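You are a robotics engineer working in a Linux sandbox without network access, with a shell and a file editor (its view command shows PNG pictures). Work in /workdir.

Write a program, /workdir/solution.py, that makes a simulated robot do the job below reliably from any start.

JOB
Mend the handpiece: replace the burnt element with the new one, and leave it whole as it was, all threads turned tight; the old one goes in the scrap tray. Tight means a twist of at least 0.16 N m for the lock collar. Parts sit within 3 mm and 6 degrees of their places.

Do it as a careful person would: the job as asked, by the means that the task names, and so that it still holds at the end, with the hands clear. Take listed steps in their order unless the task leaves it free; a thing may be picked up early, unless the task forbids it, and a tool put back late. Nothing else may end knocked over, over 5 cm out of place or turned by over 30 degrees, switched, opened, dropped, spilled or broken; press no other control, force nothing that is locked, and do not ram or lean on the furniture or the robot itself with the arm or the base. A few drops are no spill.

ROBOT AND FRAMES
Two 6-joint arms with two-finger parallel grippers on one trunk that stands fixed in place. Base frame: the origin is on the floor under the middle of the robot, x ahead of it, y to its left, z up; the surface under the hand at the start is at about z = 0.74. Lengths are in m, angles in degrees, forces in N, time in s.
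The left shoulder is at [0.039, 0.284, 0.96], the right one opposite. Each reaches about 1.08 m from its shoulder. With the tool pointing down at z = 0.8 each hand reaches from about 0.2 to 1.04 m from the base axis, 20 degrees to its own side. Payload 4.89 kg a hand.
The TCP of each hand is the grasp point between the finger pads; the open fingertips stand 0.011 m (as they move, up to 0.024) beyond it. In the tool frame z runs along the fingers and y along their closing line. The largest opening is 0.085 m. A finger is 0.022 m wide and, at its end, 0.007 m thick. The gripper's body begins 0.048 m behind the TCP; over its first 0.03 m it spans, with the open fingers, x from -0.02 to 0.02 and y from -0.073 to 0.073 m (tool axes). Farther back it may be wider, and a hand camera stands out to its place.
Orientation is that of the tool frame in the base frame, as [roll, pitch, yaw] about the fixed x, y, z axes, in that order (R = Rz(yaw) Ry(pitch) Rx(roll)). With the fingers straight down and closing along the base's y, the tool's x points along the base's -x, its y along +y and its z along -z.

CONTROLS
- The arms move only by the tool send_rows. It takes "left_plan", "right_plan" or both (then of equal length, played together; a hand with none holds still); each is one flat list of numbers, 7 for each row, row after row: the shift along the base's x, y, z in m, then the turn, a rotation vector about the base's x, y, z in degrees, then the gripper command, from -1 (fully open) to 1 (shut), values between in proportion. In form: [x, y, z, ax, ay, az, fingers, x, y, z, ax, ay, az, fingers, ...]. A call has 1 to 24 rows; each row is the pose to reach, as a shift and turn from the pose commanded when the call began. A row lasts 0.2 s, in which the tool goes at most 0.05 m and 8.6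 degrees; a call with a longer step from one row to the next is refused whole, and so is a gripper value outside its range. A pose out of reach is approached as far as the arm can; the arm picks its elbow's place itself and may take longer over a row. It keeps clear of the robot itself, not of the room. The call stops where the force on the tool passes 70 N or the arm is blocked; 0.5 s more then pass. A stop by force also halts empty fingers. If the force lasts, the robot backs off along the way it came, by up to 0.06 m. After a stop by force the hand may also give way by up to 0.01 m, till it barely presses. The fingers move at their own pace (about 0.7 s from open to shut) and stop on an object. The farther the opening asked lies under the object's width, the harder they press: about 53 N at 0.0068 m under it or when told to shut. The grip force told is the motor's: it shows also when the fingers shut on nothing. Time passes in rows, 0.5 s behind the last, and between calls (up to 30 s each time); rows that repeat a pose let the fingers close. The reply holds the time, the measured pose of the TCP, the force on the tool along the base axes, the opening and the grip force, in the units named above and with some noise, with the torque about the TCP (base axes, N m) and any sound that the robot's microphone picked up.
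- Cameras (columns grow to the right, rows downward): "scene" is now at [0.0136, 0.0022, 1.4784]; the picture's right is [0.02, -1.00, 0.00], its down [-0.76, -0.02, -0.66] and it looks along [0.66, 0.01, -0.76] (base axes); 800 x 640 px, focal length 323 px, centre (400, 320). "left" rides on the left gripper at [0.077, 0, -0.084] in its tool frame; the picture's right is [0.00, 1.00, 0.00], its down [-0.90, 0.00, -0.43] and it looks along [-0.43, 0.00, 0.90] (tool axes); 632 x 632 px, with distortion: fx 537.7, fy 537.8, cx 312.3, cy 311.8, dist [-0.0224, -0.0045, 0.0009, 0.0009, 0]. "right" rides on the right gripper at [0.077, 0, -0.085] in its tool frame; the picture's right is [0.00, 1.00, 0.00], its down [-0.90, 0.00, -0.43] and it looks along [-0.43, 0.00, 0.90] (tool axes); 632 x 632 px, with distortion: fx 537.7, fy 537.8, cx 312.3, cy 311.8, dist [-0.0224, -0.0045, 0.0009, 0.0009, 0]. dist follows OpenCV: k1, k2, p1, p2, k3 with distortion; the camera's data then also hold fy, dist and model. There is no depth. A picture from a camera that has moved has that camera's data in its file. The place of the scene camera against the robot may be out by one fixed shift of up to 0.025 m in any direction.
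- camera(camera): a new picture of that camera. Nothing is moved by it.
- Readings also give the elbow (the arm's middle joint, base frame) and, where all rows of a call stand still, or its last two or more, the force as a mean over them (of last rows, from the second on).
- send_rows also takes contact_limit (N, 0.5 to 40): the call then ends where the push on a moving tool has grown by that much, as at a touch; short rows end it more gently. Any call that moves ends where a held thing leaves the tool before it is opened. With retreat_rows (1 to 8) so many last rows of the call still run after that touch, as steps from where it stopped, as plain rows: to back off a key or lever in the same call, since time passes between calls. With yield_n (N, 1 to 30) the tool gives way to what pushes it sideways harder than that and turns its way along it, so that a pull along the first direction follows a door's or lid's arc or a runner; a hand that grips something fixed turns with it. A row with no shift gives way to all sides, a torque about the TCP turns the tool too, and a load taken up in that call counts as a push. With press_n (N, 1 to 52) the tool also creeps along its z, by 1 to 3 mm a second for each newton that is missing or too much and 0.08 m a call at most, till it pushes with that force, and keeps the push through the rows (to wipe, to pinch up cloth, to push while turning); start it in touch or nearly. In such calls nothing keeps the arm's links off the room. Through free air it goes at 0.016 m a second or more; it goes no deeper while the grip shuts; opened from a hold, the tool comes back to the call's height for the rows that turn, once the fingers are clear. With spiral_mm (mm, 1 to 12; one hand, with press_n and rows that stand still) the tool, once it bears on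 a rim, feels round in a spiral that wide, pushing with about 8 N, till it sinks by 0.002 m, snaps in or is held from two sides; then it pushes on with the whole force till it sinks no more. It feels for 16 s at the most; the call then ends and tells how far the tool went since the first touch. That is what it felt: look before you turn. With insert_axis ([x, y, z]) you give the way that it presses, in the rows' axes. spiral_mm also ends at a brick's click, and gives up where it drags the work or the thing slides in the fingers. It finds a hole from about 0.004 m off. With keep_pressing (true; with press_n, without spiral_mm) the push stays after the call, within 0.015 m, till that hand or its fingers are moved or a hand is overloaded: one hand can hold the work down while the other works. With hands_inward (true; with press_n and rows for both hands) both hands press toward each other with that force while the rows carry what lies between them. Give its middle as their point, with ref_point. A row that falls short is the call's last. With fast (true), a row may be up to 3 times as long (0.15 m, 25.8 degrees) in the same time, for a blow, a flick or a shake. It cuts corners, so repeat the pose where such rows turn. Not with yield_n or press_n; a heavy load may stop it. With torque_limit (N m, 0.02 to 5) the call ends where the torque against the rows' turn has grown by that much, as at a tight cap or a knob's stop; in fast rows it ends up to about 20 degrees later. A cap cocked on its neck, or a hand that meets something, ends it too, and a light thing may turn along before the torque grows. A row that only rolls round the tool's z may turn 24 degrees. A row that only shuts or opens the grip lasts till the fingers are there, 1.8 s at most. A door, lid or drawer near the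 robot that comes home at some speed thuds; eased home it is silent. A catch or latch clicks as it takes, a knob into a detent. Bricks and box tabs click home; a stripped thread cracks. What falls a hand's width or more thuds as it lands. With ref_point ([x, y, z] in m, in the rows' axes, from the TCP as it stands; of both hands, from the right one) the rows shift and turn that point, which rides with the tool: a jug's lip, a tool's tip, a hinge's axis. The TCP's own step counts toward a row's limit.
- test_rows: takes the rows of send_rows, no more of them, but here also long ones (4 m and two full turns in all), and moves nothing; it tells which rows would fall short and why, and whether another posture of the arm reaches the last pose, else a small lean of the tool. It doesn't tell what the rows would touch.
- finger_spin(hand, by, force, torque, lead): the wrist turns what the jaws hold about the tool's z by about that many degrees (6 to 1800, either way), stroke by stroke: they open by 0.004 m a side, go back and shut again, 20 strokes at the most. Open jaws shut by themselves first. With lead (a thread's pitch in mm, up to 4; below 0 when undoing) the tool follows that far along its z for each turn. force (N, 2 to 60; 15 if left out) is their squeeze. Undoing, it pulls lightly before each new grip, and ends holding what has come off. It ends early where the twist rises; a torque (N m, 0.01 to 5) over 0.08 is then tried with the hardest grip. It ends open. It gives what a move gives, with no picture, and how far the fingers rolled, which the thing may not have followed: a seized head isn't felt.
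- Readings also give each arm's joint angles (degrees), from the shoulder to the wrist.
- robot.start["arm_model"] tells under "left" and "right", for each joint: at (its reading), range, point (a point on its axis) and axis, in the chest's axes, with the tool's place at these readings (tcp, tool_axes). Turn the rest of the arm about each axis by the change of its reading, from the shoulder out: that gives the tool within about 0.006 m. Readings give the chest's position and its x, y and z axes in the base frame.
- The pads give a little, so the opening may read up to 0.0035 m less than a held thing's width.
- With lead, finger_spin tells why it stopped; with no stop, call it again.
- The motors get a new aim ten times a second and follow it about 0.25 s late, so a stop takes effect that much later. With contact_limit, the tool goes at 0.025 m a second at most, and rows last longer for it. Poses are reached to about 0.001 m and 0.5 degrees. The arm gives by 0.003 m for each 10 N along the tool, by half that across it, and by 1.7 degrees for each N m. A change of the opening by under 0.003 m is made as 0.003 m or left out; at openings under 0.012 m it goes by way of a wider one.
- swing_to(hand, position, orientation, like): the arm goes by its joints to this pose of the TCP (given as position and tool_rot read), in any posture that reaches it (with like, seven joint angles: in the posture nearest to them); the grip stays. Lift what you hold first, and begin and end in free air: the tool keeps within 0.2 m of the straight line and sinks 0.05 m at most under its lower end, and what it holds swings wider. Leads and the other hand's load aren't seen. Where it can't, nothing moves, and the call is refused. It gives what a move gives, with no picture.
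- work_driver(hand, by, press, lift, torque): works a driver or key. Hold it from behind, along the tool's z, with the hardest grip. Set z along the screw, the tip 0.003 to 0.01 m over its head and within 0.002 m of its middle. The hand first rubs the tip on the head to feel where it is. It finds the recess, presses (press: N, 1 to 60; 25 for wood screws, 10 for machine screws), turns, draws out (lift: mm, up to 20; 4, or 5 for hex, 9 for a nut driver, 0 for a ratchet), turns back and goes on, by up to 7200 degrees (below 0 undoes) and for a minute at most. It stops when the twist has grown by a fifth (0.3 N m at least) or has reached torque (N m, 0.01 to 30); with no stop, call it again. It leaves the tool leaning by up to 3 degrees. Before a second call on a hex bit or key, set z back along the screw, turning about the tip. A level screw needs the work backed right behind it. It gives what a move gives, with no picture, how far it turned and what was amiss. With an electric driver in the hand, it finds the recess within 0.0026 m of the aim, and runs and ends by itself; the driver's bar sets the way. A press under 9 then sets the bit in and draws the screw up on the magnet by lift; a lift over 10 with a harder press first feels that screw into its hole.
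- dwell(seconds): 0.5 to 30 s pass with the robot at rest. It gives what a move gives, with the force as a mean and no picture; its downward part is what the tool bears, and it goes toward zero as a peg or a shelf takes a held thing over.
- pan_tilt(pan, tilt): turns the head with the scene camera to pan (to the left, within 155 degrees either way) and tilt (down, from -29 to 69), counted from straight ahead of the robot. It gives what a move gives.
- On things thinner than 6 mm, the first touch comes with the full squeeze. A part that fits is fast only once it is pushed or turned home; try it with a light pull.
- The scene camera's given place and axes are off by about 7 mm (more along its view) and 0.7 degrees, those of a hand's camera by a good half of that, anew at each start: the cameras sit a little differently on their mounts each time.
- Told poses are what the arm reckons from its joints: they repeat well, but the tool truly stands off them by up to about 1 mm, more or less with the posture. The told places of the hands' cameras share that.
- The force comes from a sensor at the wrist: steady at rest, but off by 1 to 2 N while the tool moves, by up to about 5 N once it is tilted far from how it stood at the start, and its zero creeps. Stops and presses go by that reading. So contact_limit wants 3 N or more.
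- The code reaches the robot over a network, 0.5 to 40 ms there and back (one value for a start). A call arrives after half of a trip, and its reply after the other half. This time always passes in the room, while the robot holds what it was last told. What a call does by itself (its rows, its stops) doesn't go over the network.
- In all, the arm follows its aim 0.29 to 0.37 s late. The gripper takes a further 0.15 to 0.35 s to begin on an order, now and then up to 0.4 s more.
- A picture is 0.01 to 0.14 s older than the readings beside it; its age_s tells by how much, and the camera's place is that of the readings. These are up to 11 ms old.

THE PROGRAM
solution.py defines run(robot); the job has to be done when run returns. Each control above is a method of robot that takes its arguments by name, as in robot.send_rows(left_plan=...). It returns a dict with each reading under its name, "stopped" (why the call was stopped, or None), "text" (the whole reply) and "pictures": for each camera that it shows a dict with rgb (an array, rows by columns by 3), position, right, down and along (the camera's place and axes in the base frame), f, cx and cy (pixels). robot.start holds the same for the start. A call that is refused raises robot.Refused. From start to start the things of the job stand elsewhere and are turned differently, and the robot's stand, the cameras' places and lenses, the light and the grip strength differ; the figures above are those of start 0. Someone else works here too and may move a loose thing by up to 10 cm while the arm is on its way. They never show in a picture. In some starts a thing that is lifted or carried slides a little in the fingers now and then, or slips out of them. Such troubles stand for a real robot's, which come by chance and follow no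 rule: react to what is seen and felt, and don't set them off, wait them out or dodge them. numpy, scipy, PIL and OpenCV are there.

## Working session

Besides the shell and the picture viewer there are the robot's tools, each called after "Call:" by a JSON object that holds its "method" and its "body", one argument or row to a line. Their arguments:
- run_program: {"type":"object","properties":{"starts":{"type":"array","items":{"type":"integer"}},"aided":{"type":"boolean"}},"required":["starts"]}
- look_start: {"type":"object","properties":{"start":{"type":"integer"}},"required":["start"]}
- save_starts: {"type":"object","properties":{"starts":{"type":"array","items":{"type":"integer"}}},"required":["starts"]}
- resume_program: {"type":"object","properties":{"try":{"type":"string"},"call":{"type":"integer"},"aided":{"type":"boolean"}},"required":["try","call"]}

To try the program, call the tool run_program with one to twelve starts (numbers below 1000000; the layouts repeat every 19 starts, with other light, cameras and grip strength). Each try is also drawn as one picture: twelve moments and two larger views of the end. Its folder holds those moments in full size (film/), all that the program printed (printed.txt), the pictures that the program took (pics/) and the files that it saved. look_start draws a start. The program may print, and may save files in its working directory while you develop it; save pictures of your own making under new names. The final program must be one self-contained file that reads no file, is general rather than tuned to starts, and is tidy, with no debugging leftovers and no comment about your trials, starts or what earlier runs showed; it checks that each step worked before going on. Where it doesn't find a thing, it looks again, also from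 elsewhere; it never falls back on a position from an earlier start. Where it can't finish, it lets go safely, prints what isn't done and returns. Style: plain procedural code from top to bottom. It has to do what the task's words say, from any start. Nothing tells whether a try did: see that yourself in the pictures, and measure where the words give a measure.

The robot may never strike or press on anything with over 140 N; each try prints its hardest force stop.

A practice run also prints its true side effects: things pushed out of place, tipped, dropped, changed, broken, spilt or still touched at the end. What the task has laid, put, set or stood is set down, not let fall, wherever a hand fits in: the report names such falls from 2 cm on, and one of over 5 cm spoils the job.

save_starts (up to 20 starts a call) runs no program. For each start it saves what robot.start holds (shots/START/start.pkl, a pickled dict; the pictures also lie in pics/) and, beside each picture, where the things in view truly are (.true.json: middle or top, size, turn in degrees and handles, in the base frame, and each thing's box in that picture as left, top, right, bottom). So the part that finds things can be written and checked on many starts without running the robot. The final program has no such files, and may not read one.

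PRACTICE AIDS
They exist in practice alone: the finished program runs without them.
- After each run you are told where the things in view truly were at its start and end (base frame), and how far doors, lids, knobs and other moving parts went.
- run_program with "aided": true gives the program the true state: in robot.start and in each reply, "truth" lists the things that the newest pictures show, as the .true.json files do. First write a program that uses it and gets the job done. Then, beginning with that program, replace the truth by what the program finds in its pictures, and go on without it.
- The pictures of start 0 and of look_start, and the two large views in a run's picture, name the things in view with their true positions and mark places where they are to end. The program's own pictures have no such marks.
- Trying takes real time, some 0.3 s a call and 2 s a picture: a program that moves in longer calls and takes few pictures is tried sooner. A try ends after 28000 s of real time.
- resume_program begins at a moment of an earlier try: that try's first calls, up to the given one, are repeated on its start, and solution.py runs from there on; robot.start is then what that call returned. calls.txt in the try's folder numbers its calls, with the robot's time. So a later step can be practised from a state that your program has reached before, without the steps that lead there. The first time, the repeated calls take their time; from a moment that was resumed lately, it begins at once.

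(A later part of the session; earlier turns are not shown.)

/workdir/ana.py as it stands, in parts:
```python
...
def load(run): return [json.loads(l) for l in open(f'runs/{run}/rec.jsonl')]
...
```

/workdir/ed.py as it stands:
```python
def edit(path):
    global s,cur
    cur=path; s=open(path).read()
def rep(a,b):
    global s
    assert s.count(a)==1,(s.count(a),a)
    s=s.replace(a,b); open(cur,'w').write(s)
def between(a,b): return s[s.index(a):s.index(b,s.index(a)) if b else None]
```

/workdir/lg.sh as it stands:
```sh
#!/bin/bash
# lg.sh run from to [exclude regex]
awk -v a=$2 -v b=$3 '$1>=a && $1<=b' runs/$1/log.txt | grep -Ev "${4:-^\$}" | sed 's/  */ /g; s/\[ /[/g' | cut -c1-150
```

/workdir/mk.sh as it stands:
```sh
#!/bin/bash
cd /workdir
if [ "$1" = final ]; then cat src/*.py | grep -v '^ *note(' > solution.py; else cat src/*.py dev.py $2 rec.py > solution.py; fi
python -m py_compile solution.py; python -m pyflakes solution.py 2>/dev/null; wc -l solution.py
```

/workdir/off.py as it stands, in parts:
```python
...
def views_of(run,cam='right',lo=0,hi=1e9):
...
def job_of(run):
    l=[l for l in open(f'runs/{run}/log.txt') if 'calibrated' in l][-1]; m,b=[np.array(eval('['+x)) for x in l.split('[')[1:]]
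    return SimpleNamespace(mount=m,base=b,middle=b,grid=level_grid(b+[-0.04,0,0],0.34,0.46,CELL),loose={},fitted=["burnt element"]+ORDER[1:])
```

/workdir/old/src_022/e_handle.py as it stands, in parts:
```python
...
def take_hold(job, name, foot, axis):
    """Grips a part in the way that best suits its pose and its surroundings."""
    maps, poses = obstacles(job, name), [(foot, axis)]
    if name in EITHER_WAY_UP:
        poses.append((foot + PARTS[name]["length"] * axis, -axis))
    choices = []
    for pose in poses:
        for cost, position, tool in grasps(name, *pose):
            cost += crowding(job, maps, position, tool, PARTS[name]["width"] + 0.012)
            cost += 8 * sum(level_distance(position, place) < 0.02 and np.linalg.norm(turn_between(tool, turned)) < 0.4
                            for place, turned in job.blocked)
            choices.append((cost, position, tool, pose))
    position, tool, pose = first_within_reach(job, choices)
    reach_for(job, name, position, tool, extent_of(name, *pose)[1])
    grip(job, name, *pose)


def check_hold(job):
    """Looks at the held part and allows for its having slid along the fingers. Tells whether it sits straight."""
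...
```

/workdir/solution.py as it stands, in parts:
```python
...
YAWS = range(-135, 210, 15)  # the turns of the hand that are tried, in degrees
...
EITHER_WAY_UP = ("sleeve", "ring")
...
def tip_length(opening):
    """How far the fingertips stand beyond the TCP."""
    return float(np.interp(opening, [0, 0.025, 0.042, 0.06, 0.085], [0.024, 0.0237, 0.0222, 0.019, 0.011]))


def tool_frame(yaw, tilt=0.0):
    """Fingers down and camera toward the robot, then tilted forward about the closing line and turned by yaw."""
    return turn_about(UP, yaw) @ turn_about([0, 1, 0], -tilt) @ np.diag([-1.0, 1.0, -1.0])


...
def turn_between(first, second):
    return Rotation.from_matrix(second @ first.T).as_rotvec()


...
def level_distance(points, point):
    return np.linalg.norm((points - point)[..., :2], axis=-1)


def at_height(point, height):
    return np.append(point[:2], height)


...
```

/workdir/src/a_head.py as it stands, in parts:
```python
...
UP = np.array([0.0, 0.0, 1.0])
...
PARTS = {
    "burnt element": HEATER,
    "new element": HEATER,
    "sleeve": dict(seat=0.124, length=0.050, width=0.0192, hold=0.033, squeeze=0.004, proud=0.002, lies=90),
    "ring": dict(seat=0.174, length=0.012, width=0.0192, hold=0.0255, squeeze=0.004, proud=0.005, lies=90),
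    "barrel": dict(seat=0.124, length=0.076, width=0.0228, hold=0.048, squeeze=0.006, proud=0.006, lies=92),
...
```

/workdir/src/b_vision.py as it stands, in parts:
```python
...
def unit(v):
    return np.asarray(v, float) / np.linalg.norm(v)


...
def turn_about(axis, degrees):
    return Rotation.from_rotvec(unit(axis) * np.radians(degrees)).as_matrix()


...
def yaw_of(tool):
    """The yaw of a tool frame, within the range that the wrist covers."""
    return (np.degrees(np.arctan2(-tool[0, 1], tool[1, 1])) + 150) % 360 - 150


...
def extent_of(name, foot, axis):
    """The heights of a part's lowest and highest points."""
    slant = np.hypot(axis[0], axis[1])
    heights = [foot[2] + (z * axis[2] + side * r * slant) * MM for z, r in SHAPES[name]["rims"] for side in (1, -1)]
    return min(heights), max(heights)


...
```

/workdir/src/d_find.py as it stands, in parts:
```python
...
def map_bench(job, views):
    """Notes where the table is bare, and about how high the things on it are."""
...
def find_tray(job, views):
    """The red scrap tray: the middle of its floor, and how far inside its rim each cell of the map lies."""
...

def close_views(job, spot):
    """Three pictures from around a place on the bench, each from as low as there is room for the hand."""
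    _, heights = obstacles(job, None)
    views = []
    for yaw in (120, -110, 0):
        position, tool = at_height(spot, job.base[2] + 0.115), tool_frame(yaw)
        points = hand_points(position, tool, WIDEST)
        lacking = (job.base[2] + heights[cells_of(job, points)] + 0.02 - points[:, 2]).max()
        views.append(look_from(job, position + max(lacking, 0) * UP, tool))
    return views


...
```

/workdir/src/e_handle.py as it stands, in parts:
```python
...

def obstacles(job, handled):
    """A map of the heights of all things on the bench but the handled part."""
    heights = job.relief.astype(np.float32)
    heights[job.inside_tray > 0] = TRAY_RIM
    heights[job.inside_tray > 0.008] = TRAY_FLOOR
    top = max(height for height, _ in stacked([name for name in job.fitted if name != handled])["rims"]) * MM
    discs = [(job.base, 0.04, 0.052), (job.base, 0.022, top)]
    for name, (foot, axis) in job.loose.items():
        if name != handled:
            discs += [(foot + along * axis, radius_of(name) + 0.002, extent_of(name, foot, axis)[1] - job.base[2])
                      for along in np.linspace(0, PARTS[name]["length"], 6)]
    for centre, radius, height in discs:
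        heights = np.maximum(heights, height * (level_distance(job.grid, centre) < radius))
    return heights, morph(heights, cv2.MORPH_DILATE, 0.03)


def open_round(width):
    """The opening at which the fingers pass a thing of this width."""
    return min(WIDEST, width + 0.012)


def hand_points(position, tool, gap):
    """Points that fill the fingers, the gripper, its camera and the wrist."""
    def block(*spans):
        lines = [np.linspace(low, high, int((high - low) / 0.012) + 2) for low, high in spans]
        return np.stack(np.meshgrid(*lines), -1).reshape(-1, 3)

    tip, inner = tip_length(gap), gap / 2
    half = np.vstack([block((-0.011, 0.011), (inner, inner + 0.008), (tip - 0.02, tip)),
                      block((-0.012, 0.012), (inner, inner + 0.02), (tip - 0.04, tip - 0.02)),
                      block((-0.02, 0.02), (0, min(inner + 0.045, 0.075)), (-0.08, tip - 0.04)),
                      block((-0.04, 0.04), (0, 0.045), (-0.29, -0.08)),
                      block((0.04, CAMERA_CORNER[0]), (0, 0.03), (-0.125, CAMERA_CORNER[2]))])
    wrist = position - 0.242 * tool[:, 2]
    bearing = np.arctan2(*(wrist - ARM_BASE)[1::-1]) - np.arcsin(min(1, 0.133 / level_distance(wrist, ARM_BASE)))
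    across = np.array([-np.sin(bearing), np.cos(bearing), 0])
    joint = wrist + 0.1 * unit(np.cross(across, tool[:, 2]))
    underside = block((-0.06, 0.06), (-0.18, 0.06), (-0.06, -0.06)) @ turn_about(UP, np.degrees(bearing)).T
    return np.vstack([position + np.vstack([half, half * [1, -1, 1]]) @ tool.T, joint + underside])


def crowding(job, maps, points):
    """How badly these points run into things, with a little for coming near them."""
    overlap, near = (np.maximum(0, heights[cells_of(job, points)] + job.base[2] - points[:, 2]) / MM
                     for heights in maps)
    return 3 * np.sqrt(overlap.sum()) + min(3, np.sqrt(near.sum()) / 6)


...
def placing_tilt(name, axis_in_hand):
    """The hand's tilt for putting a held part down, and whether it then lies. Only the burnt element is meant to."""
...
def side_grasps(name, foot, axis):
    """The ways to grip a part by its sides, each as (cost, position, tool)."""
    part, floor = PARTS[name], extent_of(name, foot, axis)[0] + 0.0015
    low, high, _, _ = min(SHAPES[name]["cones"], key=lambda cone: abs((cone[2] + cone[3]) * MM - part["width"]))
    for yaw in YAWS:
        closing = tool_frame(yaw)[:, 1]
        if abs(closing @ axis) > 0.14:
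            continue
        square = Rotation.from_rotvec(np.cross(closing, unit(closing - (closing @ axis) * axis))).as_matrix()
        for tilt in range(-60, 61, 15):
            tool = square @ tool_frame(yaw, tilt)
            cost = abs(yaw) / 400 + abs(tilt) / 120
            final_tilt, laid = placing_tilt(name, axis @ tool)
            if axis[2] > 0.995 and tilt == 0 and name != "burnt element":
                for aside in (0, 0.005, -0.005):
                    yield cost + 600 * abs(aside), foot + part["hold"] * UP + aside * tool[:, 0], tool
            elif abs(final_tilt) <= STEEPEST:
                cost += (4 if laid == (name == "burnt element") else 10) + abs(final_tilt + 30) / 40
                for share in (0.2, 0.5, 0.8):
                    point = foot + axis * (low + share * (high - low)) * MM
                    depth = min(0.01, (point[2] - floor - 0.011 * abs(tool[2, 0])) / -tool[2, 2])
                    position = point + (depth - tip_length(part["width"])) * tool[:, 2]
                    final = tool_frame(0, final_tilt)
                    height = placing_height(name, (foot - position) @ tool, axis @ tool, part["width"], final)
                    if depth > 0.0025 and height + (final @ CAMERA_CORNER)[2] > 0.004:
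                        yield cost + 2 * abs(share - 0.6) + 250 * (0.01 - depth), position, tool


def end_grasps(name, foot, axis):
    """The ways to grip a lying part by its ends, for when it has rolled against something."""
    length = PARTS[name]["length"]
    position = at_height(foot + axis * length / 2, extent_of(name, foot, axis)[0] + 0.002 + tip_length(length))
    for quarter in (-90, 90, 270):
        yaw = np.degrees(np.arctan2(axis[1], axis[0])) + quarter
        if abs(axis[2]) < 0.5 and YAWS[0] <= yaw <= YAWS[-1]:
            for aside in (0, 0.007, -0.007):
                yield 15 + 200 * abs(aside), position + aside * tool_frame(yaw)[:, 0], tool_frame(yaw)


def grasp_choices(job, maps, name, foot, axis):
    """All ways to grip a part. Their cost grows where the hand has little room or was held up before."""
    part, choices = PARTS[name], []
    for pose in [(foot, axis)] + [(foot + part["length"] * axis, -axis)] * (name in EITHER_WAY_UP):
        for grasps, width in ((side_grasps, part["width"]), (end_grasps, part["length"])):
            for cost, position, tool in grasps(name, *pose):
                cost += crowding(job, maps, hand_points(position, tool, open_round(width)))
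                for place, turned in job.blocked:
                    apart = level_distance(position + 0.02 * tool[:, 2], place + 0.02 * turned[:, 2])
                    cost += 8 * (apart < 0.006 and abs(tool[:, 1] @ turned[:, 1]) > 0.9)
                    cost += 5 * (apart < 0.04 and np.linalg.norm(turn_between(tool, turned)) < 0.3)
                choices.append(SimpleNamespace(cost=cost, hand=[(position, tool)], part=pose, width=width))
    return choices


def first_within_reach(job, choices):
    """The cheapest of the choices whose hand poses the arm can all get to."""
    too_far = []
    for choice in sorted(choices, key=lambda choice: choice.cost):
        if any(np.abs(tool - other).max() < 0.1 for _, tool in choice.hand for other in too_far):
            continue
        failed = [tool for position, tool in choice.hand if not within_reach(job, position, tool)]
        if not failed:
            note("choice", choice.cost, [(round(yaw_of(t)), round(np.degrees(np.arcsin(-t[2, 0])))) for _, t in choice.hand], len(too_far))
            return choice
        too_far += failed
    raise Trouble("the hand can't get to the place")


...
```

```bash
cd /workdir && cat > t12.py <<'E'
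from off import *
import time,off
run='027_start32'; job=job_of(run); V=views_of(run,lo=27,hi=50)[:6]; map_bench(job,V); find_tray(job,V); job.blocked=[]; job.fitted=[]
print(job.base)
job.loose={'collar':(np.array([.445,-.116,.74]),UP),'nozzle':(np.array([.445,-.026,.74]),UP),'ring':(np.array([.445,.154,.74]),UP),'barrel':(np.array([.442,.064,.74]),UP),'sleeve':(np.array([.523,-.123,.74]),UP)}
def show(name,foot,axis):
    axis=unit(axis); foot=foot+(job.base[2]-extent_of(name,foot,axis)[0])*UP
    t=time.time(); maps=obstacles(job,name); C=sorted(grasp_choices(job,maps,name,foot,axis),key=lambda c:c.cost)
    C=[c for c in C if not placing_tilt(name,c.part[1]@c.hand[0][1])[1]]
    print(name,axis,len(C),round(time.time()-t,2),[(round(float(c.cost),1),round(float(crowding(job,maps,hand_points(*c.hand[0],open_round(c.width)))),1),round(yaw_of(c.hand[0][1])),round(np.degrees(np.arcsin(-c.hand[0][1][2,0]))),round(placing_tilt(name,c.part[1]@c.hand[0][1])[0])) for c in C[:4]])
for name in ('new element','barrel','sleeve','nozzle'):
  for h in range(0,360,90):
    ax=turn_about(UP,h)@turn_about([0,1,0],PARTS[name]['lies'])@UP
    show(name,np.array([.444,-.205,.75])-0.035*ax,ax)
E
python t12.py
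```

```text
[ 0.61 -0.03  0.74]
new element [ 1.    0.   -0.02] 0 0.09 []
new element [ 0.    1.   -0.02] 0 0.08 []
new element [-1.    0.   -0.02] 0 0.08 []
new element [-0.   -1.   -0.02] 0 0.09 []
barrel [ 1.    0.   -0.03] 16 0.08 [(6.4, 0.0, 180, 30, -62), (6.8, 0.0, 180, 30, -62), (7.3, 0.5, 180, 30, -62), (7.9, 0.0, 0, -45, 47)]
barrel [ 0.    1.   -0.03] 16 0.09 [(6.2, 0.0, -90, 30, -62), (6.6, 0.0, -90, 30, -62), (7.2, 0.6, -90, 30, -62), (8.2, 0.0, 90, -45, 47)]
barrel [-1.    0.   -0.03] 16 0.08 [(6.0, 0.0, 0, 30, -62), (6.3, 0.0, 0, 30, -62), (6.4, 0.0, 0, 30, -62), (6.4, 0.0, 0, 45, -47)]
barrel [-0.   -1.   -0.03] 16 0.08 [(6.2, 0.0, 90, 30, -62), (6.3, 0.0, 90, 45, -47), (6.6, 0.0, 90, 30, -62), (6.6, 0.0, 90, 30, -62)]
sleeve [1. 0. 0.] 6 0.09 [(7.0, 0.0, 0, 30, -60), (7.2, 0.0, 0, 30, -60), (7.4, 0.0, 180, 30, -60), (7.6, 0.0, 0, 30, -60)]
sleeve [0. 1. 0.] 6 0.09 [(7.2, 0.0, 90, 30, -60), (7.2, 0.0, -90, 30, -60), (7.4, 0.0, 90, 30, -60), (7.4, 0.0, -90, 30, -60)]
sleeve [-1.  0.  0.] 6 0.09 [(7.0, 0.0, 0, 30, -60), (7.2, 0.0, 0, 30, -60), (7.4, 0.0, 180, 30, -60), (7.6, 0.0, 0, 30, -60)]
sleeve [-0. -1.  0.] 6 0.09 [(7.2, 0.0, -90, 30, -60), (7.2, 0.0, 90, 30, -60), (7.4, 0.0, 90, 30, -60), (7.6, 0.2, -90, 30, -60)]
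nozzle [ 0.95  0.   -0.33] 6 0.09 [(7.6, 0.5, 0, -60, 42), (7.8, 0.6, 0, -60, 42), (8.8, 0.7, 0, -60, 42), (147.5, 141.3, 180, 60, -49)]
nozzle [ 0.    0.95 -0.33] 6 0.09 [(7.7, 0.4, 90, -60, 42), (7.8, 0.4, 90, -60, 42), (8.9, 0.6, 90, -60, 42), (142.5, 135.5, -90, 60, -49)]
nozzle [-0.95  0.   -0.33] 6 0.09 [(277.8, 270.3, 180, -60, 42), (278.7, 271.0, 180, -60, 42), (279.3, 270.8, 180, -60, 42), (295.5, 289.7, 0, 60, -49)]
nozzle [-0.   -0.95 -0.33] 6 0.09 [(7.3, 0.0, -90, -60, 42), (7.4, 0.0, -90, -60, 42), (8.3, 0.0, -90, -60, 42), (112.7, 106.7, 90, 60, -49)]
```

```bash
cd /workdir && python - <<'E'
from ed import *
edit('src/e_handle.py')
rep("if depth > 0.0025 and height","if point[2] - floor > 0.0025 and height")
E
python t12.py | cut -c1-170 | head -13; ./lg.sh 027_start35 700 900 'peak|follow|offset|tray' | head -30; python ana.py 027_start35 733 738 barrel; python ana.py 027_start35 800 806 barrel
```

```text
[ 0.61 -0.03  0.74]
new element [ 1.    0.   -0.02] 16 0.1 [(8.0, 0.0, 180, 30, -61), (8.4, 0.1, 180, 30, -61), (8.5, 0.0, 180, 30, -61), (9.4, 0.1, 0, -30, 61)]
new element [ 0.    1.   -0.02] 16 0.1 [(7.8, 0.0, -90, 30, -61), (8.3, 0.0, -90, 30, -61), (8.3, 0.2, -90, 30, -61), (9.6, 0.1, 90, -30, 61)]
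new element [-1.    0.   -0.02] 16 0.1 [(7.6, 0.0, 0, 30, -61), (7.9, 0.0, 0, 30, -61), (8.1, 0.0, 0, 30, -61), (8.8, 0.2, 0, 45, -46)]
new element [-0.   -1.   -0.02] 16 0.1 [(7.8, 0.0, 90, 30, -61), (8.1, 0.0, 90, 30, -61), (8.3, 0.0, 90, 30, -61), (8.3, 0.0, 90, 45, -46)]
barrel [ 1.    0.   -0.03] 16 0.08 [(6.4, 0.0, 180, 30, -62), (6.8, 0.0, 180, 30, -62), (7.3, 0.5, 180, 30, -62), (7.9, 0.0, 0, -45, 47)]
barrel [ 0.    1.   -0.03] 16 0.08 [(6.2, 0.0, -90, 30, -62), (6.6, 0.0, -90, 30, -62), (7.2, 0.6, -90, 30, -62), (8.2, 0.0, 90, -45, 47)]
barrel [-1.    0.   -0.03] 16 0.08 [(6.0, 0.0, 0, 30, -62), (6.3, 0.0, 0, 30, -62), (6.4, 0.0, 0, 30, -62), (6.4, 0.0, 0, 45, -47)]
barrel [-0.   -1.   -0.03] 16 0.08 [(6.2, 0.0, 90, 30, -62), (6.3, 0.0, 90, 45, -47), (6.6, 0.0, 90, 30, -62), (6.6, 0.0, 90, 30, -62)]
sleeve [1. 0. 0.] 30 0.1 [(7.0, 0.0, 0, 30, -60), (7.2, 0.0, 0, 30, -60), (7.4, 0.0, 180, 30, -60), (7.6, 0.0, 0, 30, -60)]
sleeve [0. 1. 0.] 30 0.1 [(7.2, 0.0, 90, 30, -60), (7.2, 0.0, -90, 30, -60), (7.4, 0.0, 90, 30, -60), (7.4, 0.0, -90, 30, -60)]
sleeve [-1.  0.  0.] 30 0.1 [(7.0, 0.0, 0, 30, -60), (7.2, 0.0, 0, 30, -60), (7.4, 0.0, 180, 30, -60), (7.5, 0.2, 0, 45, -45)]
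sleeve [-0. -1.  0.] 30 0.11 [(7.2, 0.0, -90, 30, -60), (7.2, 0.0, 90, 30, -60), (7.4, 0.0, 90, 30, -60), (7.6, 0.0, 90, 45, -45)]
727 spot barrel 0.831 [404.68 -16.83 739.49] [-0. 0. 1.]
728 choice 0.0 [(0, 0)] 0
735 grip barrel 22.8 29.8 [-0.7, -0.1, -0.3]
737 TROUBLE the barrel is not in the fingers
757 spot burnt element 0.835 [605.3 111.09 751.64] [0.5 -0.86 -0.03]
757 spot collar 0.797 [404.19 -187.18 739.94] [-0. 0. 1.]
757 spot nozzle 0.802 [392.07 -107.48 755.54] [-0.9 0.3 -0.33]
772 found barrel 0.097 [391.04 -93.23 772.81] [0.2 0.98 -0.04] 0 0.662
788 found barrel 0.106 [387.74 -90.13 767.95] [0.09 1. 0.03] 1 0.731
788 found barrel 0.099 [391.86 -91.45 764.85] [0.31 0.94 -0.15] 0 0.667
788 STOCK barrel missing ['barrel'] true [-361.31 479.96 -727. ] 92 believed [-167.64 95.13 37.49] 0
805 grip barrel 18.9 18.7 [-0.8, -0.5, -0.2]
805 TROUBLE the barrel is not in the fingers
825 spot burnt element 0.841 [604.67 110.87 752.34] [0.51 -0.86 -0.04]
825 spot collar 0.793 [404.14 -187.15 739.94] [-0. 0. 1.]
825 spot nozzle 0.814 [392.06 -107.66 755.61] [-0.9 0.3 -0.33]
840 found barrel 0.107 [391.02 -92.84 772.28] [0.11 0.99 -0.01] 0 0.736
856 found barrel 0.094 [387.23 -89.64 772.32] [0.1 0.99 -0.04] 1 0.729
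856 found barrel 0.11 [390.99 -91.38 760.89] [0.26 0.96 -0.13] 0 0.744
856 STOCK barrel missing ['barrel'] true [-361.31 479.96 -727. ] 92 believed [-167.64 95.13 37.49] 0
873 grip barrel 18.9 18.0 [-0.5, -0.3, -0.6]
873 TROUBLE the barrel is not in the fingers
893 spot burnt element 0.74 [605.16 111.24 751.86] [0.5 -0.86 -0.03]
893 spot collar 0.8 [403.86 -187.14 739.88] [-0. 0. 1.]
893 spot nozzle 0.816 [391.9 -107.59 755.16] [-0.9 0.3 -0.33]
733 send_r r3(0.0,0.0,-3.0|0) conta=4 t1181 [0.4047,-0.0163,0.7933] [179.9,0.1,180.0] F[0.2,-0.6,-0.5] Tz0.04 o35.2 g0  <barr [0.404,-0.017,0.778] y-97.0 t0>
734 send_r r8(0.0,0.0,-6.0|0) conta=4 t1183 [0.4047,-0.0164,0.7879] [179.9,0.1,180.0] F[-0.5,-0.6,-0.3] Tz0.05 o35.2 g0  <barr [0.404,-0.017,0.778] y-97.0 t0>
735 send_r r6(0.0,0.0,0.0|0) t1186 [0.4043,-0.0165,0.7873] [179.9,0.1,180.0] F[-0.7,-0.1,-0.3] Tz0.03 o22.8 g30  <barr [0.404,-0.016,0.779] y-97.0 t0>
736 send_r r5(0.0,0.0,30.0|0) t1187 [0.4042,-0.0167,0.8178] [179.9,0.1,180.0] F[-0.6,0.1,-1.2] Tz0.03 o22.8 g30  <barr [0.404,-0.016,0.809] y-97.0 t0>
737 send_r r11(0.0,0.0,191.2|0) t1190 [0.404,-0.0172,1.0084] [-179.9,-0.1,-180.0] F[-0.2,-0.3,-1.0] Tz0.02 o17.2 g0 heard: thud, thud stopped in row 11: the held thing left the tool <barr [0.212,0.165,0.714] y-79.0 t38>
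738 send_r r6(0.0,0.0,0.0|0) t1192 [0.4041,-0.0171,1.0085] [-180.0,-0.1,-180.0] F[-0.3,-0.2,-0.8] Tz0.02 o29.2 g0 heard: thud, thud <barr [0.211,0.368,0.013] y133.0 t92>
800 send_r r2(-0.0,-0.4,-0.2|0) t1311 [0.5722,-0.1124,0.9985] [-179.9,0.2,-180.0] F[-0.4,-0.3,-0.7] Tz0.02 o34.8 g0  <barr [0.211,0.368,0.013] y133.0 t92>
801 send_r r2(0.0,0.1,-22.9|0) t1312 [0.5724,-0.1122,0.9759] [-179.9,0.2,-180.0] F[-0.3,-0.8,-0.4] Tz0.04 o34.8 g0  <barr [0.211,0.368,0.013] y133.0 t92>
802 send_r r24(0.0,0.0,-55.0|0) conta=4 t1318 [0.5724,-0.1122,0.9208] [-179.9,0.2,-180.0] F[-0.5,-0.7,-0.4] Tz0.04 o34.8 g0  <barr [0.211,0.368,0.013] y133.0 t92>
803 send_r r3(0.0,0.0,-3.0|0) conta=4 t1319 [0.5723,-0.112,0.9182] [-179.9,0.2,-180.0] F[-0.9,-1.0,-0.2] Tz0.05 o34.8 g0  <barr [0.211,0.368,0.013] y133.0 t92>
804 send_r r8(0.0,0.0,-6.0|0) conta=4 t1321 [0.5726,-0.1124,0.9119] [-179.9,0.2,-180.0] F[-0.5,-1.0,-0.6] Tz0.04 o34.8 g0  <barr [0.211,0.368,0.013] y133.0 t92>
805 send_r r6(0.0,0.0,0.0|0) t1324 [0.5725,-0.1123,0.9119] [-179.9,-0.3,-180.0] F[-0.8,-0.5,-0.2] Tz0.01 o18.9 g19  <barr [0.211,0.368,0.013] y133.0 t92>
806 send_r r6(0.0,0.0,0.0|0) t1326 [0.5725,-0.1123,0.9119] [-179.9,-0.3,-180.0] F[-0.7,-0.7,-0.1] Tz0.01 o31.3 g0  <barr [0.211,0.368,0.013] y133.0 t92>
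```

```bash
cd /workdir && cat > slips.py <<'E'
from ana import *
import glob
for d in sorted(glob.glob('runs/'+sys.argv[1]+'/rec.jsonl')):
    run=d[5:-10]; L=load(run)
    for i,c in enumerate(L):
        if 'left the tool' in (c['r'].get('stopped') or ''):
            j=i-1
            while 'right_position' not in L[j]['r']: j-=1
            k=j
            while 'right_position' not in L[k]['r'] or L[k]['r']['right_finger_force']>4: k-=1
            p=c['kw'].get('right_plan',[0]*4); a,b=L[j]['r'],c['r']
            print(run,c['n'],'t%.0f'%b['clock'],'held %.1fs'%(b['clock']-L[k]['r']['clock']),'w%.1f g%.0f'%(a['right_opening']*1e3,a['right_finger_force']),'rows',p[0],(np.array(p[1:4])*1e3).round(),'from z%.3f'%a['right_position'][2],'went',((np.array(b['right_position'])-a['right_position'])*1e3).round(),'grip z%.3f'%L[k]['r']['right_position'][2])
E
python slips.py '*'
```

```text
014_start1 260 t378 held 14.7s w41.5 g39 rows 1 [0. 0. 0.] from z0.895 went [-1.  0.  4.] grip z0.895
014_start3 205 t285 held 3.3s w22.7 g20 rows 6 [  0.   0. 216.] from z0.806 went [ -0.   0. 174.] grip z0.806
014_start4 59 t92 held 12.9s w40.7 g40 rows 6 [-170.  120.    0.] from z0.990 went [-145.  102.    2.] grip z0.894
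023_start21 1437 t2466 held 6.0s w22.0 g21 rows 7 [  0.   0. 179.] from z0.795 went [ -0.  -0. 165.] grip z0.766
023_start28 301 t477 held 18.8s w19.1 g23 rows 7 [   0.   -0. -174.] from z0.995 went [   0.   -0. -174.] grip z0.910
023_start28 588 t905 held 5.6s w18.4 g20 rows 7 [  0.   0. 179.] from z0.815 went [ -0.   0. 179.] grip z0.786
023_start28 840 t1332 held 114.4s w22.3 g30 rows 19 [  0.   0. 178.] from z0.826 went [ -1.  -1. 177.] grip z0.805
026_start28 100 t130 held 18.2s w26.6 g44 rows 8 [   0.    0. -195.] from z1.000 went [   1.   -1. -162.] grip z0.952
027_start28 990 t1620 held 6.1s w26.3 g53 rows 15 [  0.   0. 262.] from z0.792 went [ -0.  -0. 142.] grip z0.763
027_start35 533 t834 held 12.9s w18.9 g20 rows 13 [  -0.   -0. -223.] from z1.039 went [  -1.   -0. -162.] grip z0.767
027_start35 737 t1190 held 6.9s w22.8 g30 rows 11 [  0.   0. 191.] from z0.818 went [ -0.  -1. 191.] grip z0.788
```

```bash
cd /workdir && ./lg.sh 027_start38 660 1130 'peak|follow|offset|tray|spot (burnt|barrel)|hold' | head -50; echo; ./lg.sh 027_start28 800 880 'peak|follow|offset|tray|spot (burnt|barrel)|hold'; echo; ./lg.sh 027_start33 1210 1300 'peak|follow|offset|tray|spot (burnt|barrel)|hold'
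```

```text
687 spot collar 0.8 [495.59 -104.59 761.33] [0.2 0.98 0. ]
688 choice 20.058 [(-101, -45)] 0
692 TROUBLE something is in the way of the hand
713 spot collar 0.683 [495.63 -105.83 759.93] [0.2 0.98 -0.01]
713 spot nozzle 0.552 [514.58 -21.86 756.13] [-0.14 -0.93 -0.35]
738 spot collar 0.792 [495.65 -104.66 761.67] [0.19 0.98 0. ]
739 choice 23.356 [(79, 30)] 0
743 TROUBLE something is in the way of the hand
764 spot collar 0.648 [495.72 -105.93 759.38] [0.2 0.98 -0.01]
764 spot nozzle 0.534 [514.32 -21.66 755.68] [-0.14 -0.93 -0.35]
789 spot collar 0.799 [495.63 -104.62 761.31] [0.2 0.98 0. ]
790 choice 28.208 [(-101, -15)] 0
794 TROUBLE something is in the way of the hand
814 spot collar 0.666 [495.22 -106.22 759.8 ] [0.16 0.99 -0. ]
814 spot nozzle 0.531 [514.32 -21.75 756.28] [-0.14 -0.93 -0.35]
839 spot collar 0.771 [495.67 -104.63 761.12] [0.19 0.98 0. ]
840 choice 33.768 [(-11, 0)] 0
846 grip collar 18.8 44.3 [-0.5, -0.1, -0.8]
849 choice 5.202 [(0, 0), (-90, 45)] 0
854 set collar 0.534
872 spot collar 0.113 [406.14 -97.3 760.58] [0. 1. -0.01]
872 TROUBLE the collar is not where it was
892 spot nozzle 0.537 [513.88 -21.75 756.64] [-0.12 -0.93 -0.34]
907 found collar 0.719 [385.8 -97.54 760.72] [0. 1. 0.] 0 1.0
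907 STOCK collar missing [] true [-201.86 0.41 21. ] 90 believed [-202.02 0.37 20.73] 90
933 spot collar 0.704 [386.11 -97.51 761.21] [0. 1. 0.]
934 choice 5.174 [(-90, 45)] 0
940 grip collar 41.6 43.3 [-1.4, -0.6, 0.2]
942 choice 0.001 [(-90, -45)] 0
947 set collar 0.157
966 spot collar 0.745 [419.18 -87.54 739.91] [-0. -0. 1.]
967 choice 0.0 [(0, 0)] 0
973 grip collar 41.6 44.5 [-1.1, -0.5, -0.6]
983 lowered collar [0.06 0.34 7.11] [-0.3, 0.7, 0.1]
991 grip collar 41.6 43.8 [-0.6, 0.3, 0.4]
998 grip collar 41.6 43.7 [-0.8, 2.0, -0.4]
1005 grip collar 41.2 43.3 [-0.9, 0.3, -0.4]
1012 grip collar 41.6 43.6 [-0.7, -0.7, 0.2]
1015 stiff 1060.0
1019 grip collar 41.2 43.6 [-0.3, -0.5, 0.2]
1026 tight -0.03 [0.17 0.19 0.21 0.23 0.24 0.25 0.26]
1063 spot nozzle 0.774 [515.28 -20.77 756.51] [-0.09 -0.94 -0.31]
1064 choice 16.093 [(-5, 0)] 0
1070 grip nozzle 43.2 43.9 [-0.2, -0.1, 0.6]
1070 TROUBLE the nozzle is not in the fingers
1105 found nozzle 0.017 [371.3 -130.07 766.75] [0.99 -0.13 0.01] 0 0.013
1121 found nozzle 0.757 [515.1 -22.8 756.66] [-0.11 -0.94 -0.31] 1 1.0
1121 STOCK nozzle missing [] true [-74.86 47.41 10. ] 110 believed [-74.93 46.74 10.39] 108

807 spot nozzle 0.732 [388.08 -15.97 739.79] [-0. 0. 1.]
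808 choice 0.0 [(0, 0)] 0
814 grip nozzle 17.3 0.1 [-0.8, 1.9, 1.0]
814 TROUBLE the nozzle is not in the fingers
849 found nozzle 0.861 [395.65 -66.96 739.9 ] [0. 0. 1.] 0 1.0
849 STOCK nozzle missing [] true [-161.98 -51.46 20.3 ] 0 believed [-162.33 -51.42 20.2 ] 0
875 spot nozzle 0.829 [395.67 -66.93 739.95] [0. 0. 1.]
876 choice 0.0 [(0, 0)] 0

1219 spot collar 0.701 [399.84 -140.73 740.31] [-0. 0. 1.]
1220 choice 0.0 [(0, 0)] 0
1226 grip collar 29.3 0.1 [-0.6, -1.1, 0.1]
1226 TROUBLE the collar is not in the fingers
1246 spot nozzle 0.792 [399.3 -50.44 739.22] [0. -0. 1.]
1261 found collar 0.697 [350.44 -106. 740.13] [0. 0. 1.] 0 1.0
1261 STOCK collar missing [] true [-218.77 -54.75 8.9 ] 0 believed [-219.32 -54.75 9.53] 0
1287 spot collar 0.698 [350.57 -106.21 740.19] [0. -0. 1.]
1288 choice 0.0 [(0, 0)] 0
1294 grip collar 41.6 44.0 [-0.5, -1.2, 0.6]
```

```bash
cd /workdir && cp -r src old/src_027 && python - <<'E'
from ed import *
import ed
edit('src/e_handle.py')
rep(between('def end_grasps','def grasp_choices'),'''def end_grasps(name, foot, axis):
    """The ways to grip a lying part by its ends, for when it has rolled against something."""
    if abs(axis[2]) > 0.5:
        return
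    near, far = extent_of(name, np.zeros(3), [axis[2], 0, np.hypot(axis[0], axis[1])])
    position = at_height(foot + unit(axis * [1, 1, 0]) * (near + far) / 2,
                         extent_of(name, foot, axis)[0] + 0.002 + tip_length(far - near))
    for yaw in np.degrees(np.arctan2(axis[1], axis[0])) + np.array([-90, 90, 270]):
        if YAWS[0] <= yaw <= YAWS[-1]:
            for aside in (0, 0.007, -0.007):
                yield 15 + 200 * abs(aside), position + aside * tool_frame(yaw)[:, 0], tool_frame(yaw), far - near


''')
rep('each as (cost, position, tool).','each as (cost, position, tool, width).')
rep('''aside * tool[:, 0], tool
''','''aside * tool[:, 0], tool, part["width"]
''')
rep('''250 * (0.01 - depth), position, tool
''','''250 * (0.01 - depth), position, tool, part["width"]
''')
rep(between('    part, choices = PARTS[name], []','def first_within_reach'),'''    choices = []
    for pose in [(foot, axis)] + [(foot + PARTS[name]["length"] * axis, -axis)] * (name in EITHER_WAY_UP):
        for cost, position, tool, width in (*side_grasps(name, *pose), *end_grasps(name, *pose)):
            cost += crowding(job, maps, hand_points(position, tool, open_round(width)))
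            for place, turned in job.blocked:
                apart = level_distance(position + 0.02 * tool[:, 2], place + 0.02 * turned[:, 2])
                cost += 8 * (apart < 0.006 and abs(tool[:, 1] @ turned[:, 1]) > 0.9)
                cost += 5 * (apart < 0.04 and np.linalg.norm(turn_between(tool, turned)) < 0.3)
            choices.append(SimpleNamespace(cost=cost, hand=[(position, tool)], part=pose, width=width))
    return choices


''')
block=between('def obstacles','def open_round')+between('def hand_points','def crowding')
rep(between('def obstacles','def open_round'),''); rep(between('def hand_points','def crowding'),'')
edit('src/d_find.py')
rep('def close_views',block+'def close_views')
E
python t12.py | cut -c1-120 | head -2; ./mk.sh final; awk 'length>120' solution.py; grep -n "note\|print" solution.py; python - <<'E'
import ast,sys
t=ast.parse(open('/workdir/solution.py').read())
defs=[n for n in t.body if isinstance(n,ast.FunctionDef)]
pos={d.name:i for i,d in enumerate(defs)}
used=set()
for i,d in enumerate(defs):
    st={n.id for n in ast.walk(d) if isinstance(n,ast.Name) and isinstance(n.ctx,ast.Store)}|{a.arg for a in d.args.args}
    ld={n.id for n in ast.walk(d) if isinstance(n,ast.Name) and isinstance(n.ctx,ast.Load)}
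    used|=ld
    if st-ld-{'_'}: print('unused',d.name,st-ld-{'_'})
    if [n for n in ld if pos.get(n,-1)>i]: print('later',d.name,[n for n in ld if pos.get(n,-1)>i])
print('never',set(pos)-used)
E
```

```text
[ 0.61 -0.03  0.74]
new element [ 1.    0.   -0.02] 16 0.11 [(8.0, 0.0, 180, 30, -61), (8.4, 0.1, 180, 30, -61), (8.5, 0.0, 180, 30, -61), (
1406 solution.py
816:    """Looks for a part at or near this pose, and notes its true pose if it is there."""
1024:    """Closes the fingers on a part and notes how it sits in them."""
1369:            print(f"Trouble: {trouble}.")
1383:            print(f"Trouble: {trouble}.")
1406:    print("Not done: " + "; ".join(words for words, _ in steps) + "." if steps else "The handpiece is mended.")
never {'run'}
```

Call:
{"method": "run_program", "body": {
  "starts": [100,101,102,103,104,105,106,107,108,109,110,111]
}}

```text
start 100: the program ran to its end; ended at 1309 s after 783 calls; force stops 0; side effects: none; picture: runs/028_start100/film.png
truly, at the start (base frame, m): steel barrel middle [0.563, -0.035, 0.902], turned -86.0 degrees; new element middle [0.529, -0.198, 0.779], turned -68.0 degrees; lock collar middle [0.563, -0.035, 0.865], turned -86.0 degrees; air nozzle middle [0.563, -0.035, 0.948], turned -86.0 degrees; scrap tray top [0.564, 0.185, 0.744], turned -88.0 degrees; scrap tray middle [0.564, 0.185, 0.754], turned -88.0 degrees; clamped handle middle [0.563, -0.035, 0.802], turned -86.0 degrees; screen cloth middle [0.537, 0.465, 0.761], its own corners [[0.639, 0.48, 0.746], [0.6, 0.496, 0.741], [0.448, 0.527, 0.741], [0.558, 0.362, 0.747]], 24% lying open
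truly, at the end (base frame, m): steel barrel middle [0.564, -0.035, 0.902], turned -85.0 degrees; lock collar middle [0.563, -0.035, 0.865], turned 45.0 degrees; air nozzle middle [0.564, -0.035, 0.948], turned -86.0 degrees; burnt element middle [0.563, 0.184, 0.752], turned -164.0 degrees; scrap tray top [0.564, 0.185, 0.744], turned -88.0 degrees; clamped handle middle [0.563, -0.035, 0.802], turned -86.0 degrees; spares tray middle [0.578, -0.233, 0.75], turned -68.0 degrees
Trouble: the ring is not in the fingers.
The handpiece is mended.

start 101: the program ran to its end; ended at 1219 s after 716 calls; force stops 0; side effects: none; picture: runs/028_start101/film.png
truly, at the start (base frame, m): steel barrel middle [0.571, -0.108, 0.902], turned -95.0 degrees; new element middle [0.566, -0.277, 0.779], turned -125.0 degrees; lock collar middle [0.571, -0.108, 0.865], turned -95.0 degrees; air nozzle middle [0.571, -0.108, 0.948], turned -95.0 degrees; scrap tray top [0.562, 0.092, 0.744], turned -107.0 degrees; spares tray middle [0.563, -0.337, 0.75], turned -125.0 degrees; scrap tray middle [0.562, 0.092, 0.754], turned -107.0 degrees; clamped handle middle [0.571, -0.108, 0.802], turned -95.0 degrees; grey barrel plug middle [0.48, -0.57, 0.745], turned 85.0 degrees; handpiece leaflet middle [0.877, -0.332, 0.873], turned -94.0 degrees; red banana plug middle [0.475, -0.59, 0.745], turned 85.0 degrees
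truly, at the end (base frame, m): steel barrel middle [0.572, -0.108, 0.902], turned -96.0 degrees; lock collar middle [0.571, -0.108, 0.865], turned 31.0 degrees; air nozzle middle [0.572, -0.108, 0.948], turned -95.0 degrees; burnt element middle [0.561, 0.092, 0.752], turned 180.0 degrees; scrap tray top [0.562, 0.092, 0.744], turned -107.0 degrees; clamped handle middle [0.571, -0.108, 0.802], turned -95.0 degrees; spares tray middle [0.563, -0.337, 0.75], turned -125.0 degrees
The handpiece is mended.

start 102: the program ran to its end; ended at 1201 s after 719 calls; force stops 0; side effects: none; picture: runs/028_start102/film.png
truly, at the start (base frame, m): steel barrel middle [0.571, -0.133, 0.902], turned -87.0 degrees; new element middle [0.561, -0.291, 0.779], turned -74.0 degrees; lock collar middle [0.571, -0.133, 0.865], turned -87.0 degrees; air nozzle middle [0.571, -0.133, 0.948], turned -87.0 degrees; scrap tray top [0.558, 0.05, 0.744], turned -91.0 degrees; clamped handle middle [0.571, -0.133, 0.802], turned -87.0 degrees; scrap tray middle [0.558, 0.05, 0.754], turned -91.0 degrees; spares tray middle [0.606, -0.331, 0.75], turned -74.0 degrees
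truly, at the end (base frame, m): steel barrel middle [0.571, -0.132, 0.902], turned -88.0 degrees; lock collar middle [0.571, -0.132, 0.865], turned 26.0 degrees; air nozzle middle [0.571, -0.132, 0.948], turned -87.0 degrees; burnt element middle [0.557, 0.053, 0.752], turned -15.0 degrees; scrap tray top [0.558, 0.05, 0.744], turned -91.0 degrees; clamped handle middle [0.571, -0.132, 0.802], turned -87.0 degrees; spares tray middle [0.606, -0.331, 0.75], turned -74.0 degrees
The handpiece is mended.

start 103: the program ran to its end; ended at 1181 s after 727 calls; force stops 0; side effects: none; picture: runs/028_start103/film.png
truly, at the start (base frame, m): steel barrel middle [0.601, 0.062, 0.902], turned -83.0 degrees; new element middle [0.586, -0.112, 0.779], turned -107.0 degrees; lock collar middle [0.601, 0.062, 0.865], turned -83.0 degrees; air nozzle middle [0.601, 0.062, 0.948], turned -83.0 degrees; scrap tray top [0.577, 0.237, 0.744], turned -99.0 degrees; spares tray middle [0.603, -0.169, 0.75], turned -107.0 degrees; scrap tray middle [0.577, 0.237, 0.754], turned -99.0 degrees
truly, at the end (base frame, m): steel barrel middle [0.601, 0.063, 0.902], turned -82.0 degrees; lock collar middle [0.601, 0.062, 0.865], turned 44.0 degrees; air nozzle middle [0.601, 0.063, 0.948], turned -78.0 degrees; burnt element middle [0.582, 0.238, 0.751], turned -179.0 degrees; scrap tray top [0.577, 0.237, 0.744], turned -99.0 degrees; clamped handle middle [0.601, 0.062, 0.802], turned -83.0 degrees; spares tray middle [0.603, -0.169, 0.75], turned -107.0 degrees
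The handpiece is mended.

start 104: the program ran to its end; ended at 1315 s after 780 calls; force stops 0; side effects: none; picture: runs/028_start104/film.png
truly, at the start (base frame, m): steel barrel middle [0.558, -0.015, 0.902], turned -93.0 degrees; new element middle [0.504, -0.184, 0.779], turned -103.0 degrees; lock collar middle [0.558, -0.015, 0.865], turned -93.0 degrees; air nozzle middle [0.558, -0.015, 0.948], turned -93.0 degrees; scrap tray top [0.583, 0.201, 0.744], turned -108.0 degrees; scrap tray middle [0.583, 0.201, 0.754], turned -108.0 degrees; clamped handle middle [0.558, -0.015, 0.802], turned -93.0 degrees; spares tray middle [0.523, -0.24, 0.75], turned -103.0 degrees
truly, at the end (base frame, m): steel barrel middle [0.558, -0.015, 0.902], turned -96.0 degrees; lock collar middle [0.558, -0.015, 0.865], turned 32.0 degrees; air nozzle middle [0.558, -0.015, 0.948], turned -104.0 degrees; burnt element middle [0.585, 0.2, 0.752], turned 151.0 degrees; scrap tray top [0.584, 0.201, 0.744], turned -108.0 degrees; clamped handle middle [0.558, -0.015, 0.802], turned -93.0 degrees; spares tray middle [0.523, -0.24, 0.75], turned -103.0 degrees
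Trouble: the sleeve is not in the fingers.
The handpiece is mended.

start 105: the program ran to its end; ended at 1183 s after 719 calls; force stops 0; side effects: none; picture: runs/028_start105/film.png
truly, at the start (base frame, m): steel barrel middle [0.576, -0.148, 0.902], turned -95.0 degrees; new element middle [0.52, -0.273, 0.779], turned -94.0 degrees; lock collar middle [0.576, -0.148, 0.865], turned -95.0 degrees; air nozzle middle [0.576, -0.148, 0.948], turned -95.0 degrees; scrap tray top [0.616, 0.013, 0.744], turned -116.0 degrees; spares tray middle [0.548, -0.326, 0.75], turned -94.0 degrees; grey barrel plug middle [0.489, -0.61, 0.745], turned 85.0 degrees; red banana plug middle [0.484, -0.63, 0.745], turned 85.0 degrees; scrap tray middle [0.616, 0.013, 0.754], turned -116.0 degrees; yellow banana plug middle [0.482, -0.65, 0.745], turned 85.0 degrees; handpiece leaflet middle [0.853, -0.375, 0.873], turned -87.0 degrees; black banana plug middle [0.48, -0.67, 0.745], turned 85.0 degrees; grey test lead middle [0.678, -0.625, 0.742]; screen cloth middle [0.623, 0.35, 0.761], its own corners [[0.726, 0.35, 0.746], [0.689, 0.372, 0.741], [0.544, 0.425, 0.741], [0.629, 0.246, 0.747]], 24% lying open
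truly, at the end (base frame, m): steel barrel middle [0.576, -0.147, 0.902], turned -95.0 degrees; lock collar middle [0.576, -0.147, 0.865], turned 32.0 degrees; air nozzle middle [0.577, -0.147, 0.948], turned -95.0 degrees; burnt element middle [0.615, 0.013, 0.752], turned -46.0 degrees; scrap tray top [0.616, 0.013, 0.744], turned -116.0 degrees; clamped handle middle [0.576, -0.147, 0.802], turned -95.0 degrees; spares tray middle [0.548, -0.326, 0.75], turned -94.0 degrees
The handpiece is mended.

start 106: the program ran to its end; ended at 1367 s after 825 calls; force stops 1, the hardest at 552 N; side effects: pressed on the robot itself with the arm or base; picture: runs/028_start106/film.png
truly, at the start (base frame, m): steel barrel middle [0.537, -0.101, 0.902], turned -92.0 degrees; new element middle [0.5, -0.227, 0.779], turned -86.0 degrees; lock collar middle [0.537, -0.101, 0.865], turned -92.0 degrees; air nozzle middle [0.537, -0.101, 0.948], turned -92.0 degrees; scrap tray top [0.518, 0.102, 0.744], turned -106.0 degrees; scrap tray middle [0.518, 0.102, 0.754], turned -106.0 degrees; clamped handle middle [0.537, -0.101, 0.802], turned -92.0 degrees; spares tray middle [0.535, -0.275, 0.75], turned -86.0 degrees; screen cloth middle [0.558, 0.398, 0.761], its own corners [[0.661, 0.403, 0.746], [0.623, 0.424, 0.741], [0.475, 0.469, 0.741], [0.569, 0.294, 0.747]], 24% lying open
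truly, at the end (base frame, m): steel barrel middle [0.537, -0.101, 0.902], turned -91.0 degrees; lock collar middle [0.537, -0.101, 0.865], turned 32.0 degrees; air nozzle middle [0.537, -0.101, 0.948], turned -103.0 degrees; burnt element middle [0.509, 0.102, 0.751], turned 179.0 degrees; scrap tray top [0.518, 0.102, 0.744], turned -106.0 degrees; clamped handle middle [0.537, -0.101, 0.802], turned -92.0 degrees; spares tray middle [0.535, -0.275, 0.75], turned -86.0 degrees
Trouble: the sleeve is not in the fingers.
Trouble: the arm was stopped in row 9 (right hand): the force on the tool passed its limit at 552 N (the readings are from after the stop); the commanded pose is now the measured one.
Trouble: the arm was stopped in row 2 (left hand): the arm was blocked (arm near the other arm); the commanded pose is now the measured one.
Trouble: the arm was stopped in row 2 (right hand): the arm was blocked (arm near the robot's body); the commanded pose is now the measured one.
The handpiece is mended.

start 107: the program ran to its end; ended at 1532 s after 910 calls; force stops 0; side effects: none; picture: runs/028_start107/film.png
truly, at the start (base frame, m): steel barrel middle [0.555, -0.096, 0.902], turned -94.0 degrees; new element middle [0.507, -0.273, 0.779], turned -64.0 degrees; lock collar middle [0.555, -0.096, 0.865], turned -94.0 degrees; air nozzle middle [0.555, -0.096, 0.948], turned -94.0 degrees; scrap tray top [0.556, 0.105, 0.744], turned -112.0 degrees; scrap tray middle [0.556, 0.105, 0.754], turned -112.0 degrees; clamped handle middle [0.555, -0.096, 0.802], turned -94.0 degrees
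truly, at the end (base frame, m): steel barrel middle [0.555, -0.096, 0.902], turned -94.0 degrees; lock collar middle [0.555, -0.096, 0.865], turned 30.0 degrees; air nozzle middle [0.556, -0.096, 0.948], turned -94.0 degrees; burnt element middle [0.555, 0.107, 0.752], turned -46.0 degrees; scrap tray top [0.556, 0.105, 0.744], turned -112.0 degrees; clamped handle middle [0.555, -0.096, 0.802], turned -94.0 degrees; spares tray middle [0.558, -0.304, 0.75], turned -64.0 degrees
Trouble: the sleeve does not go into its place.
Trouble: the collar is not in the fingers.
The handpiece is mended.

start 108: the program ran to its end; ended at 1197 s after 720 calls; force stops 0; side effects: none; picture: runs/028_start108/film.png
truly, at the start (base frame, m): steel barrel middle [0.614, -0.027, 0.902], turned -85.0 degrees; new element middle [0.579, -0.18, 0.779], turned -84.0 degrees; lock collar middle [0.614, -0.027, 0.865], turned -85.0 degrees; air nozzle middle [0.614, -0.027, 0.948], turned -85.0 degrees; scrap tray top [0.604, 0.145, 0.744], turned -75.0 degrees; screen cloth middle [0.573, 0.471, 0.761], its own corners [[0.674, 0.489, 0.746], [0.634, 0.504, 0.741], [0.482, 0.531, 0.741], [0.597, 0.369, 0.747]], 24% lying open; scrap tray middle [0.604, 0.145, 0.754], turned -75.0 degrees
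truly, at the end (base frame, m): steel barrel middle [0.614, -0.027, 0.902], turned -83.0 degrees; lock collar middle [0.614, -0.027, 0.865], turned 41.0 degrees; air nozzle middle [0.614, -0.027, 0.948], turned -84.0 degrees; burnt element middle [0.601, 0.143, 0.752], turned -150.0 degrees; scrap tray top [0.604, 0.145, 0.744], turned -75.0 degrees; clamped handle middle [0.614, -0.027, 0.802], turned -85.0 degrees; spares tray middle [0.616, -0.226, 0.75], turned -84.0 degrees
The handpiece is mended.

start 109: the program ran to its end; ended at 1191 s after 731 calls; force stops 0; side effects: none; picture: runs/028_start109/film.png
truly, at the start (base frame, m): steel barrel middle [0.57, -0.051, 0.902], turned -95.0 degrees; new element middle [0.513, -0.207, 0.779], turned -92.0 degrees; lock collar middle [0.57, -0.051, 0.865], turned -95.0 degrees; air nozzle middle [0.57, -0.051, 0.948], turned -95.0 degrees; scrap tray top [0.57, 0.148, 0.744], turned -99.0 degrees
truly, at the end (base frame, m): steel barrel middle [0.57, -0.051, 0.902], turned -97.0 degrees; lock collar middle [0.57, -0.051, 0.865], turned 33.0 degrees; air nozzle middle [0.57, -0.051, 0.948], turned -96.0 degrees; burnt element middle [0.572, 0.148, 0.752], turned -166.0 degrees; scrap tray top [0.57, 0.148, 0.744], turned -99.0 degrees; clamped handle middle [0.57, -0.051, 0.802], turned -95.0 degrees; spares tray middle [0.543, -0.258, 0.75], turned -92.0 degrees
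The handpiece is mended.

start 110: the program ran to its end; ended at 1346 s after 835 calls; force stops 0; side effects: none; picture: runs/028_start110/film.png
truly, at the start (base frame, m): steel barrel middle [0.552, -0.099, 0.902], turned -92.0 degrees; new element middle [0.47, -0.291, 0.779], turned -71.0 degrees; lock collar middle [0.552, -0.099, 0.865], turned -92.0 degrees; air nozzle middle [0.552, -0.099, 0.948], turned -92.0 degrees; scrap tray top [0.541, 0.068, 0.744], turned -119.0 degrees; scrap tray middle [0.541, 0.068, 0.754], turned -119.0 degrees
truly, at the end (base frame, m): steel barrel middle [0.553, -0.099, 0.902], turned -92.0 degrees; lock collar middle [0.552, -0.1, 0.865], turned 37.0 degrees; air nozzle middle [0.553, -0.099, 0.948], turned -92.0 degrees; burnt element middle [0.539, 0.07, 0.752], turned -45.0 degrees; scrap tray top [0.541, 0.067, 0.744], turned -119.0 degrees; clamped handle middle [0.552, -0.1, 0.802], turned -92.0 degrees; spares tray middle [0.517, -0.328, 0.75], turned -71.0 degrees
Trouble: the new element does not go into its place.
The handpiece is mended.

start 111: the program ran to its end; ended at 1231 s after 729 calls; force stops 0; side effects: none; picture: runs/028_start111/film.png
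truly, at the start (base frame, m): steel barrel middle [0.572, -0.112, 0.902], turned -97.0 degrees; new element middle [0.525, -0.266, 0.779], turned -82.0 degrees; lock collar middle [0.572, -0.112, 0.865], turned -97.0 degrees; air nozzle middle [0.572, -0.112, 0.948], turned -97.0 degrees; scrap tray top [0.62, 0.081, 0.744], turned -80.0 degrees; clamped handle middle [0.572, -0.112, 0.802], turned -97.0 degrees; spares tray middle [0.564, -0.311, 0.75], turned -82.0 degrees; scrap tray middle [0.62, 0.081, 0.754], turned -80.0 degrees
truly, at the end (base frame, m): steel barrel middle [0.572, -0.112, 0.902], turned -97.0 degrees; lock collar middle [0.572, -0.112, 0.865], turned 30.0 degrees; air nozzle middle [0.572, -0.112, 0.948], turned -100.0 degrees; burnt element middle [0.62, 0.082, 0.752], turned -150.0 degrees; scrap tray top [0.62, 0.081, 0.744], turned -80.0 degrees; clamped handle middle [0.572, -0.112, 0.802], turned -97.0 degrees; spares tray middle [0.564, -0.311, 0.75], turned -82.0 degrees
The handpiece is mended.
```

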